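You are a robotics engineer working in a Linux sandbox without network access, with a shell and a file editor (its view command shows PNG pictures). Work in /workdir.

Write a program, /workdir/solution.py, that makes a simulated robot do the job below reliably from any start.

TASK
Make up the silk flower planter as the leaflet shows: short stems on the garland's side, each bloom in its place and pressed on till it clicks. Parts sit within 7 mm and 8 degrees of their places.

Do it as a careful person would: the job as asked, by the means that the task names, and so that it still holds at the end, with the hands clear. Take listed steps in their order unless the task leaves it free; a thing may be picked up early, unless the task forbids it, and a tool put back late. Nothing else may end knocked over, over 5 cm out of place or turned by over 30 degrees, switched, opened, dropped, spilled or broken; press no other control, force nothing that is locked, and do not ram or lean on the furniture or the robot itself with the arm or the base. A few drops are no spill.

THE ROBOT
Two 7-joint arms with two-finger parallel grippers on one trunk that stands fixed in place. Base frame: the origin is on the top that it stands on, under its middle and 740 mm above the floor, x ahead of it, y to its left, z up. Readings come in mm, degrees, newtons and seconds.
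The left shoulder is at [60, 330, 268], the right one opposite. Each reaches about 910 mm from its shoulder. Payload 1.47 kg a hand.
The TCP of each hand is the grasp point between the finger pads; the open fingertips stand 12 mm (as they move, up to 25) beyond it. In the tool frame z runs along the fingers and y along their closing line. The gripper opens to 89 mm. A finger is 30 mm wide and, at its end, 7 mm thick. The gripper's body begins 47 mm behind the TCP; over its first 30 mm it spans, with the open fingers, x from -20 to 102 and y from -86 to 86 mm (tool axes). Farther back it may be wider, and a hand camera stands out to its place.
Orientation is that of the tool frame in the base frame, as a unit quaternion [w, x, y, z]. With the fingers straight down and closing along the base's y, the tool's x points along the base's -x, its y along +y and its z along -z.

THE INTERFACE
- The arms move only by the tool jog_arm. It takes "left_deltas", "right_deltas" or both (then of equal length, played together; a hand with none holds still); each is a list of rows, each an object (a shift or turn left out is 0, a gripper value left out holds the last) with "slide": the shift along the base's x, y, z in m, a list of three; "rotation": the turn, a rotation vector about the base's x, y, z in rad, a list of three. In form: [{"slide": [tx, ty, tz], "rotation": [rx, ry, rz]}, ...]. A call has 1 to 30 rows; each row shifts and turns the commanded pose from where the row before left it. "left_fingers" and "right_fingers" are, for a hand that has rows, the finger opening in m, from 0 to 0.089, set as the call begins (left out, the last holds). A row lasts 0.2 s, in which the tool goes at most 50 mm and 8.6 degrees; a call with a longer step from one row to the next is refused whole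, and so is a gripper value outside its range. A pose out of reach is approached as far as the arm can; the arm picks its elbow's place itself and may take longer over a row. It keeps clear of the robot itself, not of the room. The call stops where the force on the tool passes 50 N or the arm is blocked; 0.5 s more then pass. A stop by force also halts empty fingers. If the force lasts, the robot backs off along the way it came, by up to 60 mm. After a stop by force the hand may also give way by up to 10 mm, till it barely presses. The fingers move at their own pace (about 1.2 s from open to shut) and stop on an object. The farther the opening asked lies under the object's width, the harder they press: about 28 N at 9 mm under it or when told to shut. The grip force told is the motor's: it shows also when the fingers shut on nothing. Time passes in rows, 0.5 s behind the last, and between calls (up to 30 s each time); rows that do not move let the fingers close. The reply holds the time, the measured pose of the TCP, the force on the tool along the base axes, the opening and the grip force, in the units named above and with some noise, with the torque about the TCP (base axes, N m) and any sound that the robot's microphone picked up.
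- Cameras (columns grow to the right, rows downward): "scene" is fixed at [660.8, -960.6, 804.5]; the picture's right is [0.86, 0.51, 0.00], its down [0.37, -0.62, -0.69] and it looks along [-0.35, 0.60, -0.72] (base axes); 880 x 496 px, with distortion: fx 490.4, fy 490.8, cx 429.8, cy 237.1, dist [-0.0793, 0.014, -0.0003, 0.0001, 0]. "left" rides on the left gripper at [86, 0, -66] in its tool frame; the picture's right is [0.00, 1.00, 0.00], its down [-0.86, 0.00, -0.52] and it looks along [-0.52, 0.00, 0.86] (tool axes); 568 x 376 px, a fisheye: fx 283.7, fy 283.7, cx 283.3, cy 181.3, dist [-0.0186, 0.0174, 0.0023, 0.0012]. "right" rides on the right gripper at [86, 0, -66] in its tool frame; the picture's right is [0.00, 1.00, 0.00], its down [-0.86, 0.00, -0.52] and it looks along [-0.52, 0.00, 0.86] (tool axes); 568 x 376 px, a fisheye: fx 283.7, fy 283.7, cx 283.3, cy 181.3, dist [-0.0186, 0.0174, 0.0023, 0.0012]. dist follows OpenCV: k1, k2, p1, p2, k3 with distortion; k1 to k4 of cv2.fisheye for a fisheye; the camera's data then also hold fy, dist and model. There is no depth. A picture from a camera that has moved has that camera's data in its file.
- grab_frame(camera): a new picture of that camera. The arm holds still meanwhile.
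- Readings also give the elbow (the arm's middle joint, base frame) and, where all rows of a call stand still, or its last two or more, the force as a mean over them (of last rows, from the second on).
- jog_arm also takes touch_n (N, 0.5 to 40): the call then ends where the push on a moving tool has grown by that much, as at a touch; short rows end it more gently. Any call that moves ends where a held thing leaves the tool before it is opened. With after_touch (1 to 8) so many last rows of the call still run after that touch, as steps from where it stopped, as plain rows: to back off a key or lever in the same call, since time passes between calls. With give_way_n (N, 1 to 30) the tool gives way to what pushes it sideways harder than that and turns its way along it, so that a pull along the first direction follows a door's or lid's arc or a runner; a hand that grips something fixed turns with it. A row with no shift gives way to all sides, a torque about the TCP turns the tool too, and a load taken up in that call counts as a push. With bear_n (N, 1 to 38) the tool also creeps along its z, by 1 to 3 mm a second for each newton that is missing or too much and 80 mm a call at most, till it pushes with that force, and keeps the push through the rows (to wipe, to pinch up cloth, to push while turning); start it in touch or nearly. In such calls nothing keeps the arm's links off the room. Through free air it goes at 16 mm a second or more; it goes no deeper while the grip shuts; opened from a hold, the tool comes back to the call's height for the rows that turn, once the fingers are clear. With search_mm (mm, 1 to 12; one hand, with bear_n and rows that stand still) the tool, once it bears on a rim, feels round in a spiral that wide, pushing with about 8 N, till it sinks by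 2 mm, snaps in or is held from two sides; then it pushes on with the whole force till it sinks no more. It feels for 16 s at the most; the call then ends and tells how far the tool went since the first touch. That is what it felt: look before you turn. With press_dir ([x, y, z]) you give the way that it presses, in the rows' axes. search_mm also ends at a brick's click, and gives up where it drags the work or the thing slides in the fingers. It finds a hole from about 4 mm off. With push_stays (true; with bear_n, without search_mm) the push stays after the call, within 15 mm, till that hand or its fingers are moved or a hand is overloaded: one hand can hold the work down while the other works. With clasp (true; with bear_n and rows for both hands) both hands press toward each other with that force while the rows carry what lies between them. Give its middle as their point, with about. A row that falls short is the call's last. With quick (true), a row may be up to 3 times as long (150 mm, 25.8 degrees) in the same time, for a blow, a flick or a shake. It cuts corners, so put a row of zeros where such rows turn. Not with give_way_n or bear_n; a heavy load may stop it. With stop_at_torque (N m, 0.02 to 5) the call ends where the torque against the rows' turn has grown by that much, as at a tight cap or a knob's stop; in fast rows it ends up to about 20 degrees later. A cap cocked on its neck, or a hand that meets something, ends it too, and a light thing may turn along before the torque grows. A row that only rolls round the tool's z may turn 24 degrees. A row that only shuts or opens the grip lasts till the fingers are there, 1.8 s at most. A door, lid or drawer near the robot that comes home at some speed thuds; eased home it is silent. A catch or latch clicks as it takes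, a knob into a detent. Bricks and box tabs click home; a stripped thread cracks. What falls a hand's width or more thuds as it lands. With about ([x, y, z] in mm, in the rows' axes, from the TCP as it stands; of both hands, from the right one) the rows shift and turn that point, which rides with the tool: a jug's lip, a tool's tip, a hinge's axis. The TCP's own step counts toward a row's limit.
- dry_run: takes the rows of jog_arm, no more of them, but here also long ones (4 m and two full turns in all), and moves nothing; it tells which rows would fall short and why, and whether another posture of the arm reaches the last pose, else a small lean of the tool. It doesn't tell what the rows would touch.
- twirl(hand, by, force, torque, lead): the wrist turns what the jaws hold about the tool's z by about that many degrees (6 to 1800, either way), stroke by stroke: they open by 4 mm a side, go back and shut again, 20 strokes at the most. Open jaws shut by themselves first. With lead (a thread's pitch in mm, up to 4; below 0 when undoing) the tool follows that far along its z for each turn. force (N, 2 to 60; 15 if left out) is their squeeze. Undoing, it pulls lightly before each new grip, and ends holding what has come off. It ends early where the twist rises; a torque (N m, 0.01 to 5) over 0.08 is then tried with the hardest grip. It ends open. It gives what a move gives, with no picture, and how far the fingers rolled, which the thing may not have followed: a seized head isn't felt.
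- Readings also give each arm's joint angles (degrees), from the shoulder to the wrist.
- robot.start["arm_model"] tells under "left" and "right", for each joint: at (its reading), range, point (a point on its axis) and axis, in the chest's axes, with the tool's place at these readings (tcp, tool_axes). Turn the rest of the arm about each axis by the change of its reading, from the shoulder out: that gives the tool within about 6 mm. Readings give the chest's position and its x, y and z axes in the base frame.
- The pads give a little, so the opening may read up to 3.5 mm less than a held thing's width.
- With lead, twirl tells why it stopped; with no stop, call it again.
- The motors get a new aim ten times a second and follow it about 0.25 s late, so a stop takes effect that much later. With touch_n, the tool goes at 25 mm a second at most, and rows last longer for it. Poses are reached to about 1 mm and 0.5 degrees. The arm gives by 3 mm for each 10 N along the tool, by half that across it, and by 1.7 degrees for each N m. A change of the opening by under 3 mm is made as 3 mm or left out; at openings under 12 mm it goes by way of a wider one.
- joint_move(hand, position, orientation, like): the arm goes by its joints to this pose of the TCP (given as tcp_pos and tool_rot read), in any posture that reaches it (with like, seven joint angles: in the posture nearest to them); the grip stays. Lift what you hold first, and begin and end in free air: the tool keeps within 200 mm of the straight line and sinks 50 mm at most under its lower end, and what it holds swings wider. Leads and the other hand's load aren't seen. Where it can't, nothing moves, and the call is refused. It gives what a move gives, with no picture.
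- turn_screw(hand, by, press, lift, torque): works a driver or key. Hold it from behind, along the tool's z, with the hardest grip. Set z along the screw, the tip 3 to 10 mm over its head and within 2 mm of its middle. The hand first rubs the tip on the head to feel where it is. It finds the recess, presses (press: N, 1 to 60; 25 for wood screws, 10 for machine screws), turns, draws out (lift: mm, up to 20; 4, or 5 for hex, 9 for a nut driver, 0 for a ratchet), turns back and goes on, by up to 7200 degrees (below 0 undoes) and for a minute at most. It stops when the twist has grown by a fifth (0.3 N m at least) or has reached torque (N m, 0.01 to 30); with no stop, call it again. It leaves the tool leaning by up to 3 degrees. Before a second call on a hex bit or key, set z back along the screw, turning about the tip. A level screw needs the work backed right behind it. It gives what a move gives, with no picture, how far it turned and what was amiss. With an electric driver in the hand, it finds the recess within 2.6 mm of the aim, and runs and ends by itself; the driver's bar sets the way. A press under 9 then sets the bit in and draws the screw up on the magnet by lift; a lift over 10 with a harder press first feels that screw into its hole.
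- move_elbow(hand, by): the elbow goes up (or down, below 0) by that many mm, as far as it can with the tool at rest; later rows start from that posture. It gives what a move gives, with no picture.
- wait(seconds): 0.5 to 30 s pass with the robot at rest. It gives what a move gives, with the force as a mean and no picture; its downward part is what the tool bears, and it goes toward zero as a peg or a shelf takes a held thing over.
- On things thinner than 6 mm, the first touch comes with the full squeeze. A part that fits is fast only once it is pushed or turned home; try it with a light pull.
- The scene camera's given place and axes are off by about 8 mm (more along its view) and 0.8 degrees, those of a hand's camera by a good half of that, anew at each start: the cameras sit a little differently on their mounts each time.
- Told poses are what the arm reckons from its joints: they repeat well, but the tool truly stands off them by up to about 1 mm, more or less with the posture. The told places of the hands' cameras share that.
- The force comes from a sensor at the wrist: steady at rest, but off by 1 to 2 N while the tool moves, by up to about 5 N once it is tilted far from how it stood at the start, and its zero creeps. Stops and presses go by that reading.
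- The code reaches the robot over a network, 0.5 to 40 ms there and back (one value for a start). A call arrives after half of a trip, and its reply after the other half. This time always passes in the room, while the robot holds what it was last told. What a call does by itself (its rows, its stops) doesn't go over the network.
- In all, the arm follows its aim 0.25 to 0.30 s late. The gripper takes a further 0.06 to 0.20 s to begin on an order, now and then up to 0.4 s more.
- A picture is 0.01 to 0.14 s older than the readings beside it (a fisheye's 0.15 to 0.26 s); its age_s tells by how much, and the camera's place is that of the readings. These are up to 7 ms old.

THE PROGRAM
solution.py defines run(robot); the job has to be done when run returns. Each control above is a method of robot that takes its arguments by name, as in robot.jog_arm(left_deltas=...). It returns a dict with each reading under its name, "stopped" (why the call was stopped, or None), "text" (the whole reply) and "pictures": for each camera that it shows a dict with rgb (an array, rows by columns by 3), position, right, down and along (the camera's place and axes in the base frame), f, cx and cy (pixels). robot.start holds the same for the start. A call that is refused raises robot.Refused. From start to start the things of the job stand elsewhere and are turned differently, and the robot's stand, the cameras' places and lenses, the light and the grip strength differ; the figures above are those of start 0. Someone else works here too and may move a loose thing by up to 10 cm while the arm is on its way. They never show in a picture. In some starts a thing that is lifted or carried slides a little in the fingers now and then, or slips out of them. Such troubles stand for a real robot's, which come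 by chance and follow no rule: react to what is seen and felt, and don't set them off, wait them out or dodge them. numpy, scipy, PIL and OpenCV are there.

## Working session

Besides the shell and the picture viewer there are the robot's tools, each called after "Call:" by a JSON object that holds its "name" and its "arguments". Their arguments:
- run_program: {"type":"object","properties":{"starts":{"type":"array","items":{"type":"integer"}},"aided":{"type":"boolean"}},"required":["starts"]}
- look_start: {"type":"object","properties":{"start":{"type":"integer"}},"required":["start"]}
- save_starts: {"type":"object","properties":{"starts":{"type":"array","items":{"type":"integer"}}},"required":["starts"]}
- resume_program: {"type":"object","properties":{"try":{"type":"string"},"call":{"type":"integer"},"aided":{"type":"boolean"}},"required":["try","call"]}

Start 0 reads:
time_s: 0.0
left_tcp_pos: [461.6, -27.6, 302.9]
left_tool_rot: [0.0, 0.001, 1.0, 0.0]
left_force: [0.0, 0.0, 0.0]
left_torque: [0.0, 0.0, 0.0]
left_grip_width: 88.7
left_grip_force: 0.1
left_joint angles: [33.9, 11.8, 8.8, 90.2, -1.8, 78.2, -137.1]
left_elbow: [147.1, 262.0, 544.0]
right_tcp_pos: [186.1, -710.2, 312.2]
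right_tool_rot: [0.0, 0.0, 1.0, 0.0]
right_force: [0.0, 0.0, 0.0]
right_torque: [0.0, 0.0, 0.0]
right_grip_width: 88.7
right_grip_force: 0.0
right_joint angles: [-86.4, -15.7, 12.8, 118.9, 3.6, 76.5, 105.2]
right_elbow: [70.1, -299.0, 564.1]
chest position: [-0.2, 0.0, 268.0]
chest axes: [[1.0, 0.0, 0.0], [0.0, 1.0, 0.0], [0.0, 0.0, 1.0]]
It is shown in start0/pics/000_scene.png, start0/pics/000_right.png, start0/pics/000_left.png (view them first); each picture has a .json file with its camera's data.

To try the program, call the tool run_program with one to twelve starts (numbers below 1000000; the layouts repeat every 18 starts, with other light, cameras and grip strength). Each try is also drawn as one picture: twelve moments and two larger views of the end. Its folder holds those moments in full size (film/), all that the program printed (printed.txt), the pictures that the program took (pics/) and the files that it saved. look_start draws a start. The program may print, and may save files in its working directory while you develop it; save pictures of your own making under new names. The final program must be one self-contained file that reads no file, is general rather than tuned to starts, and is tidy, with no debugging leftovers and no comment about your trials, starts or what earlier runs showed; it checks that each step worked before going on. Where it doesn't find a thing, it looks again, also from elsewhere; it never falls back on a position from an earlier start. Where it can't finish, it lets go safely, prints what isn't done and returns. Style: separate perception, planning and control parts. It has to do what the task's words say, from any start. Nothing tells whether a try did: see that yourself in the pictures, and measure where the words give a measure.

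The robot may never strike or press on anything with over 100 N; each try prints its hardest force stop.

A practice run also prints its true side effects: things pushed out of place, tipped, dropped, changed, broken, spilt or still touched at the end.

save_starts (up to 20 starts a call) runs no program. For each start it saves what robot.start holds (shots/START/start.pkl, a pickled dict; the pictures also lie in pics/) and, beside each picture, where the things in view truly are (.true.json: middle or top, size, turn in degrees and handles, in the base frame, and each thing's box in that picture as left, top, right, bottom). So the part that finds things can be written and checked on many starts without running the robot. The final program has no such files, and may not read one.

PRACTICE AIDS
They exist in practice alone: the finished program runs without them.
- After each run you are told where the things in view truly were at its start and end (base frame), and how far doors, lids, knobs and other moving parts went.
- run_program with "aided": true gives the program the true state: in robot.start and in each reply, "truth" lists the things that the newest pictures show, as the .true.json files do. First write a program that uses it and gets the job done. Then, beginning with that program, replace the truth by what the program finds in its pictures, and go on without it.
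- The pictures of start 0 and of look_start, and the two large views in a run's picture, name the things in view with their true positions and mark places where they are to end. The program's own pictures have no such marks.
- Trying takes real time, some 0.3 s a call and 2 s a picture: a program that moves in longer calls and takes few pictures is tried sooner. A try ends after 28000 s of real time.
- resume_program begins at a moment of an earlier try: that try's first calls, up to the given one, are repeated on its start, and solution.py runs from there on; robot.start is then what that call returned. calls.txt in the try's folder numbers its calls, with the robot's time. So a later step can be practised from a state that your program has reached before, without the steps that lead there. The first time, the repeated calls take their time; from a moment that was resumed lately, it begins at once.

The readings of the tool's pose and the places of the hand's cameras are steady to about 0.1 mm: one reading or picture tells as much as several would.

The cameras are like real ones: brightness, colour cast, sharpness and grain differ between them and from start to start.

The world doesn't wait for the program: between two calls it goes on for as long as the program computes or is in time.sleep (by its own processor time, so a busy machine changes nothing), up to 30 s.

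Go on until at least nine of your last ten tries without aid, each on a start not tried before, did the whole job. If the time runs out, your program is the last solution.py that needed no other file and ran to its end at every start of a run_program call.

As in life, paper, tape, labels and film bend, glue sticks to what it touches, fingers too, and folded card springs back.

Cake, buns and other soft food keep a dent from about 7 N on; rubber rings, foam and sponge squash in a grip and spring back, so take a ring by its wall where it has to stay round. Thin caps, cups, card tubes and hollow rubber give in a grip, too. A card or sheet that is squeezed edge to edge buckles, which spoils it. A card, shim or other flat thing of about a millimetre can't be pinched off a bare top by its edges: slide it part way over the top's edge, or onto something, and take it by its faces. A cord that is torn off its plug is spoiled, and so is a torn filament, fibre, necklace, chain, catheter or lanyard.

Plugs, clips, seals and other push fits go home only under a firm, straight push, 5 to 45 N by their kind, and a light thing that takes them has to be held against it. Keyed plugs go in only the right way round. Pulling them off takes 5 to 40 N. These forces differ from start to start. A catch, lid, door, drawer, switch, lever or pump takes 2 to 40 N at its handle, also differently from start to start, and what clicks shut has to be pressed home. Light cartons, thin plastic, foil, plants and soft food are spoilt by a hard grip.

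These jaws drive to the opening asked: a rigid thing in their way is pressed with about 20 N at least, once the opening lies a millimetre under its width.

```bash
cd /workdir && ls -laR . | head -50 && cat start0/pics/*.json && nproc && free -g && python3 -c "import cv2, scipy, numpy; print(cv2.__version__, scipy.__version__, numpy.__version__)"; pip list 2>/dev/null
```

```text
.:
total 16
drwxr-xr-x  4 agent agent 4096 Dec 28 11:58 .
drwxr-xr-x 22 root  root  4096 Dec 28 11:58 ..
drwxr-xr-x  2 agent agent 4096 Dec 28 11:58 pics
drwxr-xr-x  3 agent agent 4096 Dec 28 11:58 start0

./pics:
total 8
drwxr-xr-x 2 agent agent 4096 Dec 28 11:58 .
drwxr-xr-x 4 agent agent 4096 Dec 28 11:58 ..

./start0:
total 12
drwxr-xr-x 3 agent agent 4096 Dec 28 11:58 .
drwxr-xr-x 4 agent agent 4096 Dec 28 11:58 ..
drwxr-xr-x 2 agent agent 4096 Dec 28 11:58 pics

./start0/pics:
total 1368
drwxr-xr-x 2 agent agent   4096 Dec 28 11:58 .
drwxr-xr-x 3 agent agent   4096 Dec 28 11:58 ..
-rw-r--r-- 1 agent agent    269 Jan  1  1970 000_left.json
-rw-r--r-- 1 agent agent 378819 Jan  1  1970 000_left.png
-rw-r--r-- 1 agent agent    266 Jan  1  1970 000_right.json
-rw-r--r-- 1 agent agent 317980 Jan  1  1970 000_right.png
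-rw-r--r-- 1 agent agent    273 Jan  1  1970 000_scene.json
-rw-r--r-- 1 agent agent 677461 Jan  1  1970 000_scene.png
{"position": [375.2, -27.3, 369.6], "right": [0.0005, 1.0, 0.0001], "down": [0.8561, -0.0005, 0.5168], "along": [0.5168, -0.0002, -0.8561], "f": 283.7, "cx": 283.3, "cy": 181.3, "fy": 283.7, "dist": [-0.0186, 0.0174, 0.0023, 0.0012], "model": "fisheye", "age_s": 0.215}{"position": [99.8, -709.0, 378.2], "right": [-0.0014, 1.0, 0.0006], "down": [0.856, 0.0009, 0.5171], "along": [0.5171, 0.0012, -0.856], "f": 283.7, "cx": 283.3, "cy": 181.3, "fy": 283.7, "dist": [-0.0186, 0.0174, 0.0023, 0.0012], "model": "fisheye", "age_s": 0.233}{"position": [660.8, -960.6, 804.5], "right": [0.8607, 0.5092, 0.0], "down": [0.3664, -0.6194, -0.6943], "along": [-0.3535, 0.5976, -0.7197], "f": 490.4, "cx": 429.8, "cy": 237.1, "fy": 490.8, "dist": [-0.0793, 0.014, -0.0003, 0.0001, 0], "model": "radial", "age_s": 0.036}2
               total        used        free      shared  buff/cache   available
Mem:               3           0           3           0           0           3
Swap:              0           0           0
4.12.0 1.16.1 2.3.5
```

View /workdir/start0/pics/000_scene.png

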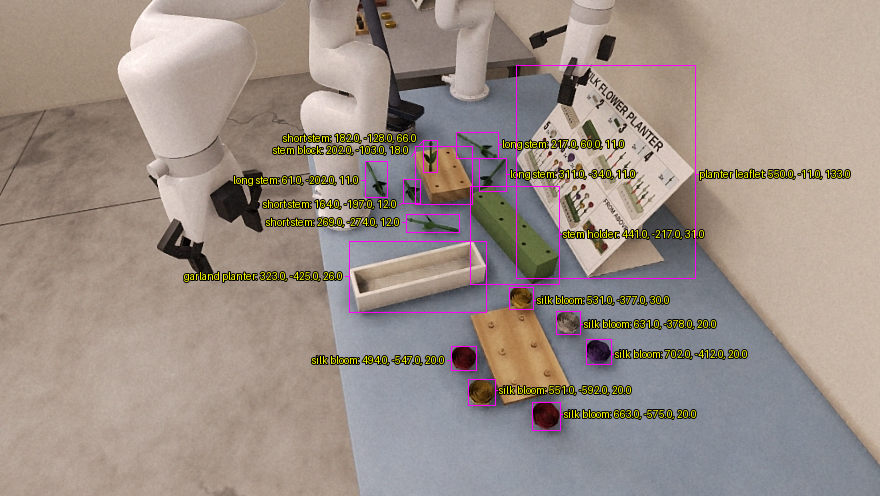

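View /workdir/start0/pics/000_right.png

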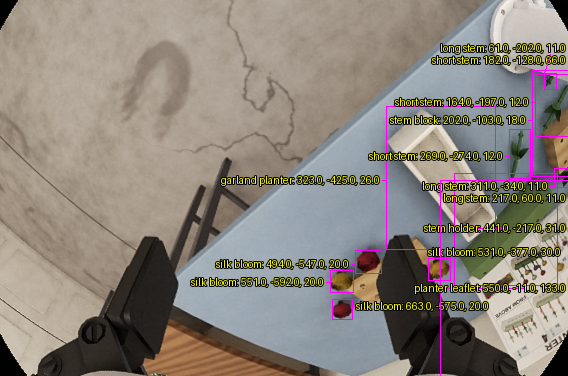

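View /workdir/start0/pics/000_left.png

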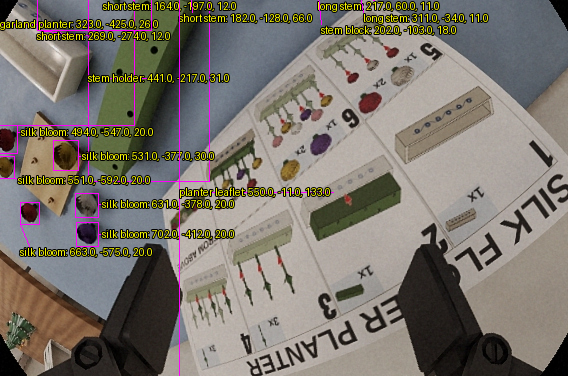

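Call:
{"name": "save_starts", "arguments": {"starts": [0,1,2,3,4,5,6,7,8,9,10,11,12,13,14,15,16,17]}}

```text
shots/0: start.pkl, pics/000_scene.true.json, pics/000_right.true.json, pics/000_left.true.json
shots/1: start.pkl, pics/000_scene.true.json, pics/000_right.true.json, pics/000_left.true.json
shots/2: start.pkl, pics/000_scene.true.json, pics/000_right.true.json, pics/000_left.true.json
shots/3: start.pkl, pics/000_scene.true.json, pics/000_right.true.json, pics/000_left.true.json
shots/4: start.pkl, pics/000_scene.true.json, pics/000_right.true.json, pics/000_left.true.json
shots/5: start.pkl, pics/000_scene.true.json, pics/000_right.true.json, pics/000_left.true.json
shots/6: start.pkl, pics/000_scene.true.json, pics/000_right.true.json, pics/000_left.true.json
shots/7: start.pkl, pics/000_scene.true.json, pics/000_right.true.json, pics/000_left.true.json
shots/8: start.pkl, pics/000_scene.true.json, pics/000_right.true.json, pics/000_left.true.json
shots/9: start.pkl, pics/000_scene.true.json, pics/000_right.true.json, pics/000_left.true.json
shots/10: start.pkl, pics/000_scene.true.json, pics/000_right.true.json, pics/000_left.true.json
shots/11: start.pkl, pics/000_scene.true.json, pics/000_right.true.json, pics/000_left.true.json
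shots/12: start.pkl, pics/000_scene.true.json, pics/000_right.true.json, pics/000_left.true.json
shots/13: start.pkl, pics/000_scene.true.json, pics/000_right.true.json, pics/000_left.true.json
shots/14: start.pkl, pics/000_scene.true.json, pics/000_right.true.json, pics/000_left.true.json
shots/15: start.pkl, pics/000_scene.true.json, pics/000_right.true.json, pics/000_left.true.json
shots/16: start.pkl, pics/000_scene.true.json, pics/000_right.true.json, pics/000_left.true.json
shots/17: start.pkl, pics/000_scene.true.json, pics/000_right.true.json, pics/000_left.true.json
```

Call:
{"name": "look_start", "arguments": {"start": 1}}

```text
time_s: 0.0
left_tcp_pos: [463.1, -5.2, 353.0]
left_tool_rot: [0.0, -0.001, 1.0, 0.001]
left_force: [0.0, 0.0, 0.0]
left_torque: [0.0, 0.0, 0.0]
left_grip_width: 88.7
left_grip_force: 0.0
left_joint angles: [26.9, 10.0, 14.7, 84.5, -2.6, 85.9, -138.3]
left_elbow: [144.2, 271.8, 547.9]
right_tcp_pos: [375.5, -511.9, 317.2]
right_tool_rot: [0.0, -0.001, 1.0, 0.0]
right_force: [0.0, 0.0, 0.0]
right_torque: [0.0, 0.0, 0.0]
right_grip_width: 88.7
right_grip_force: 0.1
right_joint angles: [-60.9, -25.2, 24.9, 124.1, 10.5, 79.2, 139.9]
right_elbow: [40.0, -248.3, 553.0]
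chest position: [0.2, 0.0, 268.0]
chest axes: [[1.0, 0.0, 0.0], [0.0, 1.0, 0.0], [0.0, 0.0, 1.0]]
pictures: runs/002_start1/pics/000_scene.png, runs/002_start1/pics/000_right.png, runs/002_start1/pics/000_left.png
```

```bash
cd /workdir && ls -R shots/0 && cat shots/0/pics/000_scene.true.json && python3 -c "
import pickle
s=pickle.load(open('shots/0/start.pkl','rb'))
for k,v in s.items():
    if k!='pictures': print(k,v)
for k,v in s['pictures'].items():
    print(k,{a:(b if a!='rgb' else b.shape) for a,b in v.items()})
"
```

```text
shots/0:
pics
start.pkl

shots/0/pics:
000_left.json
000_left.png
000_left.true.json
000_right.json
000_right.png
000_right.true.json
000_scene.json
000_scene.png
000_scene.true.json
{"time_s": 0.0, "things": [{"name": "garland planter", "centre": [323.0, -425.0, 26.0], "size": [270.0, 76.0, 52.0], "yaw": -132.0, "tilt": 0, "foot_top_z": [0.0, 52.0], "box": [349, 241, 486, 312]}, {"name": "stem holder", "centre": [441.0, -217.0, 31.0], "size": [250.0, 56.0, 62.0], "yaw": 149.0, "tilt": 0, "foot_top_z": [0.0, 62.0], "box": [470, 186, 559, 284]}, {"name": "short stem", "centre": [164.0, -197.0, 12.0], "size": [34.0, 38.0, 124.0], "yaw": -41.0, "tilt": 78, "foot_top_z": [-18.0, 42.0], "box": [403, 179, 420, 203]}, {"name": "long stem", "centre": [217.0, 60.0, 11.0], "size": [34.0, 38.0, 179.0], "yaw": -24.0, "tilt": 83, "foot_top_z": [-18.0, 39.0], "box": [456, 132, 498, 158]}, {"name": "short stem", "centre": [182.0, -128.0, 66.0], "size": [34.0, 38.0, 124.0], "yaw": -45.0, "tilt": 0, "foot_top_z": [4.0, 128.0], "box": [423, 140, 437, 172]}, {"name": "long stem", "centre": [61.0, -202.0, 11.0], "size": [34.0, 38.0, 179.0], "yaw": -40.0, "tilt": 83, "foot_top_z": [-18.0, 39.0], "box": [365, 161, 387, 197]}, {"name": "short stem", "centre": [269.0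, -274.0, 12.0], "size": [34.0, 38.0, 124.0], "yaw": -155.0, "tilt": 78, "foot_top_z": [-18.0, 42.0], "box": [406, 214, 459, 232]}, {"name": "long stem", "centre": [311.0, -34.0, 11.0], "size": [34.0, 38.0, 179.0], "yaw": -87.0, "tilt": 83, "foot_top_z": [-18.0, 39.0], "box": [479, 158, 506, 191]}, {"name": "silk bloom", "centre": [551.0, -592.0, 20.0], "size": [44.0, 44.0, 40.0], "yaw": -121.0, "tilt": 0, "foot_top_z": [0.0, 40.0], "box": [468, 379, 495, 405]}, {"name": "silk bloom", "centre": [494.0, -547.0, 20.0], "size": [44.0, 44.0, 40.0], "yaw": 102.0, "tilt": 0, "foot_top_z": [0.0, 40.0], "box": [451, 346, 476, 370]}, {"name": "silk bloom", "centre": [702.0, -412.0, 20.0], "size": [44.0, 44.0, 40.0], "yaw": -176.0, "tilt": 0, "foot_top_z": [0.0, 40.0], "box": [586, 339, 611, 364]}, {"name": "silk bloom", "centre": [631.0, -378.0, 20.0], "size": [44.0, 44.0, 40.0], "yaw": -142.0, "tilt": 0, "foot_top_z": [0.0, 40.0], "box": [556, 311, 580, 334]}, {"name": "silk bloom", "centre": [531.0, -377.0, 30.0], "size": [44.0, 44.0, 40.0], "yaw": -38.0, "tilt": 0, "foot_top_z": [10.0, 50.0], "box": [509, 287, 533, 309]}, {"name": "silk bloom", "centre": [663.0, -575.0, 20.0], "size": [44.0, 44.0, 40.0], "yaw": -35.0, "tilt": 0, "foot_top_z": [0.0, 40.0], "box": [532, 402, 560, 430]}, {"name": "planter leaflet", "centre": [550.0, -11.0, 133.0], "size": [420.0, 193.0, 265.0], "yaw": -45.0, "tilt": 0, "foot_top_z": [0.0, 265.0], "box": [516, 65, 695, 278]}, {"name": "stem block", "centre": [202.0, -103.0, 18.0], "size": [170.0, 104.0, 36.0], "yaw": -45.0, "tilt": 0, "foot_top_z": [0.0, 36.0], "box": [415, 146, 472, 204]}]}stopped None
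text time_s: 0.0
left_tcp_pos: [461.6, -27.6, 302.9]
left_tool_rot: [0.0, 0.001, 1.0, 0.0]
left_force: [0.0, 0.0, 0.0]
left_torque: [0.0, 0.0, 0.0]
left_grip_width: 88.7
left_grip_force: 0.1
left_joint angles: [33.9, 11.8, 8.8, 90.2, -1.8, 78.2, -137.1]
left_elbow: [147.1, 262.0, 544.0]
right_tcp_pos: [186.1, -710.2, 312.2]
right_tool_rot: [0.0, 0.0, 1.0, 0.0]
right_force: [0.0, 0.0, 0.0]
right_torque: [0.0, 0.0, 0.0]
right_grip_width: 88.7
right_grip_force: 0.0
right_joint angles: [-86.4, -15.7, 12.8, 118.9, 3.6, 76.5, 105.2]
right_elbow: [70.1, -299.0, 564.1]
chest position: [-0.2, 0.0, 268.0]
chest axes: [[1.0, 0.0, 0.0], [0.0, 1.0, 0.0], [0.0, 0.0, 1.0]]
time_s 0.0
left_tcp_pos [461.6, -27.6, 302.9]
left_tool_rot [0.0, 0.001, 1.0, 0.0]
left_force [0.0, 0.0, 0.0]
left_torque [0.0, 0.0, 0.0]
left_grip_width 88.7
left_grip_force 0.1
left_joint angles [33.9, 11.8, 8.8, 90.2, -1.8, 78.2, -137.1]
left_elbow [147.1, 262.0, 544.0]
right_tcp_pos [186.1, -710.2, 312.2]
right_tool_rot [0.0, 0.0, 1.0, 0.0]
right_force [0.0, 0.0, 0.0]
right_torque [0.0, 0.0, 0.0]
right_grip_width 88.7
right_grip_force 0.0
right_joint angles [-86.4, -15.7, 12.8, 118.9, 3.6, 76.5, 105.2]
right_elbow [70.1, -299.0, 564.1]
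chest position [-0.2, 0.0, 268.0]
chest axes [[1.0, 0.0, 0.0], [0.0, 1.0, 0.0], [0.0, 0.0, 1.0]]
arm_model {'left': {'at': [33.9, 11.78, 8.85, 90.2, -1.81, 78.19, -137.13], 'range': [[-175.0, 175.0], [-116.0, 118.0], [-175.0, 175.0], [-3.0, 181.0], [-175.0, 175.0], [-95.0, 178.0], [-175.0, 175.0]], 'point': [[60.0, 330.0, 0.0], [60.0, 330.0, 0.0], [109.7, 296.6, 286.9], [147.3, 261.6, 276.3], [406.0, 24.2, 281.8], [406.0, 24.2, 281.8], [461.6, -27.6, 184.8]], 'axis': [[0.0, 0.0, -1.0], [0.5578, 0.83, 0.0], [-0.1695, 0.1139, -0.9789], [0.6761, 0.7361, -0.0314], [-0.7164, 0.6668, 0.2052], [0.6812, 0.7321, -0.0005], [0.0008, 0.0, 1.0]], 'slides': [False, False, False, False, False, False, False], 'tcp': [461.5, -27.6, 35.0], 'tool_axes': [[-1.0, 0.0013, 0.0008], [0.0013, 1.0, 0.0], [-0.0008, 0.0, -1.0]]}, 'right': {'at': [-86.36, -15.71, 12.85, 118.89, 3.55, 76.5, 105.17], 'range': [[-175.0, 175.0], [-116.0, 118.0], [-175.0, 175.0], [-3.0, 181.0], [-175.0, 175.0], [-95.0, 178.0], [-175.0, 175.0]], 'point': [[60.0, -330.0, 0.0], [60.0, -330.0, 0.0], [55.0, -250.8, 282.1], [69.7, -299.3, 296.0], [166.4, -636.8, 291.0], [166.4, -636.8, 291.0], [186.3, -710.1, 194.0]], 'axis': [[0.0, 0.0, 1.0], [0.998, 0.0635, 0.0], [-0.0172, 0.2702, 0.9627], [0.9594, 0.2755, -0.0602], [0.2547, -0.9383, -0.2339], [0.9651, 0.262, 0.0], [-0.0001, 0.0005, -1.0]], 'slides': [False, False, False, False, False, False, False], 'tcp': [186.2, -710.1, 44.2], 'tool_axes': [[-1.0, -0.0003, 0.0001], [-0.0003, 1.0, 0.0005], [-0.0001, 0.0005, -1.0]]}}
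scene {'position': array([ 660.8, -960.6,  804.5]), 'right': array([0.8607, 0.5092, 0.    ]), 'down': array([ 0.3664, -0.6194, -0.6943]), 'along': array([-0.3535,  0.5976, -0.7197]), 'f': 490.4, 'cx': 429.8, 'cy': 237.1, 'fy': 490.8, 'dist': array([-0.0793,  0.014 , -0.0003,  0.0001,  0.    ]), 'model': 'radial', 'age_s': 0.036, 'rgb': (496, 880, 3)}
right {'position': array([  99.8, -709. ,  378.2]), 'right': array([-1.4e-03,  1.0e+00,  6.0e-04]), 'down': array([0.856 , 0.0009, 0.5171]), 'along': array([ 0.5171,  0.0012, -0.856 ]), 'f': 283.7, 'cx': 283.3, 'cy': 181.3, 'fy': 283.7, 'dist': array([-0.0186,  0.0174,  0.0023,  0.0012]), 'model': 'fisheye', 'age_s': 0.233, 'rgb': (376, 568, 3)}
left {'position': array([375.2, -27.3, 369.6]), 'right': array([5.e-04, 1.e+00, 1.e-04]), 'down': array([ 8.561e-01, -5.000e-04,  5.168e-01]), 'along': array([ 5.168e-01, -2.000e-04, -8.561e-01]), 'f': 283.7, 'cx': 283.3, 'cy': 181.3, 'fy': 283.7, 'dist': array([-0.0186,  0.0174,  0.0023,  0.0012]), 'model': 'fisheye', 'age_s': 0.215, 'rgb': (376, 568, 3)}
```

View /workdir/runs/002_start1/pics/000_scene.png

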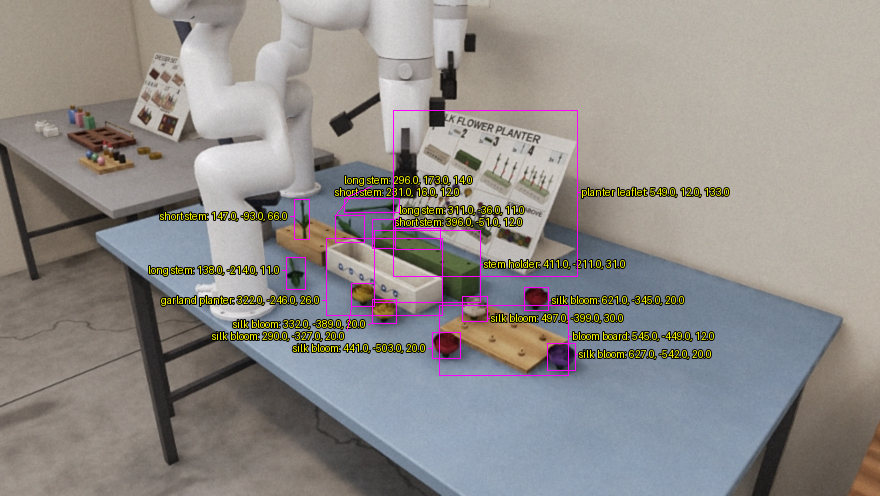

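```bash
cd /workdir && mkdir -p tmp && cat > tmp/mont.py <<'E'
import pickle, numpy as np, cv2, json
for g in range(3):
    ims=[]
    for i in range(g*6,g*6+6):
        s=pickle.load(open(f'shots/{i}/start.pkl','rb'))
        im=s['pictures']['scene']['rgb'][:,:,::-1].copy()
        print(i, im.shape, s['pictures']['scene']['position'], s['pictures']['scene']['f'], s['pictures']['left']['rgb'].shape, s['pictures']['left']['f'], s['pictures']['left']['model'], s['left_tcp_pos'], s['right_tcp_pos'])
        im=cv2.resize(im,(880,496))
        cv2.putText(im,str(i),(10,30),0,1,(0,0,255),2)
        ims.append(im)
    cv2.imwrite(f'tmp/m{g}.png',np.vstack([np.hstack(ims[k:k+2]) for k in (0,2,4)]))
E
python3 tmp/mont.py
```

```text
0 (496, 880, 3) [ 660.8 -960.6  804.5] 490.4 (376, 568, 3) 283.7 fisheye [461.6, -27.6, 302.9] [186.1, -710.2, 312.2]
1 (496, 880, 3) [  382.8 -1415.3   617.4] 646.1 (376, 568, 3) 283.7 fisheye [463.1, -5.2, 353.0] [375.5, -511.9, 317.2]
2 (496, 880, 3) [  668.2 -1059.2   646.5] 618.4 (376, 568, 3) 283.7 fisheye [461.9, -26.7, 328.3] [326.6, -444.8, 366.3]
3 (496, 880, 3) [ 345.  1061.   659.3] 587.3 (376, 568, 3) 283.7 fisheye [446.5, 459.7, 263.2] [462.4, 14.8, 356.9]
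4 (496, 880, 3) [638.4 991.7 704.5] 599.6 (376, 568, 3) 283.7 fisheye [366.1, 410.7, 359.3] [462.4, 23.4, 299.7]
5 (496, 880, 3) [ 441.4 1606.6 1140.5] 646.1 (376, 568, 3) 283.7 fisheye [399.3, 492.3, 277.0] [390.5, 33.8, 274.9]
6 (496, 880, 3) [ 672.3 -962.1  853.5] 550.8 (376, 568, 3) 283.7 fisheye [461.5, -42.0, 229.5] [185.5, -710.7, 293.8]
7 (496, 880, 3) [-587.9   24.6 1010.6] 646.1 (376, 568, 3) 283.7 fisheye [423.8, 480.7, 257.0] [388.5, 44.8, 305.2]
8 (496, 880, 3) [  339.4 -1077.2   664. ] 549.3 (376, 568, 3) 283.7 fisheye [456.6, -75.4, 229.6] [318.0, -467.8, 287.6]
9 (496, 880, 3) [  261.2 -1133.1   636.6] 639.7 (376, 568, 3) 283.7 fisheye [462.6, -10.8, 288.0] [294.0, -430.0, 281.5]
10 (496, 880, 3) [ 487.8 1044.8  685.2] 523.3 (376, 568, 3) 283.7 fisheye [322.2, 490.3, 366.0] [462.5, 2.4, 362.1]
11 (496, 880, 3) [  625.5 -1158.8  1034.3] 633.2 (376, 568, 3) 283.7 fisheye [388.9, -45.0, 336.5] [424.2, -479.9, 290.2]
12 (496, 880, 3) [744.6 791.9 885.6] 523.8 (376, 568, 3) 283.7 fisheye [408.3, 507.3, 315.0] [386.1, 64.4, 287.5]
13 (496, 880, 3) [  564.6 -1080.2   611.4] 535.5 (376, 568, 3) 283.7 fisheye [461.8, -22.7, 258.5] [410.5, -492.2, 287.0]
14 (496, 880, 3) [  624.9 -1384.5   915.4] 646.1 (376, 568, 3) 283.7 fisheye [386.9, -61.6, 301.7] [426.9, -460.7, 301.9]
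15 (496, 880, 3) [664.3 851.9 843.3] 491.5 (376, 568, 3) 283.7 fisheye [423.1, 438.7, 292.7] [389.0, 45.5, 357.2]
16 (496, 880, 3) [747.  891.7 673.1] 555.1 (376, 568, 3) 283.7 fisheye [355.2, 398.5, 331.6] [455.3, 84.6, 268.0]
17 (496, 880, 3) [ 503.4 1433.8 1362.6] 646.1 (376, 568, 3) 283.7 fisheye [397.7, 442.5, 338.0] [388.2, 52.9, 324.4]
```

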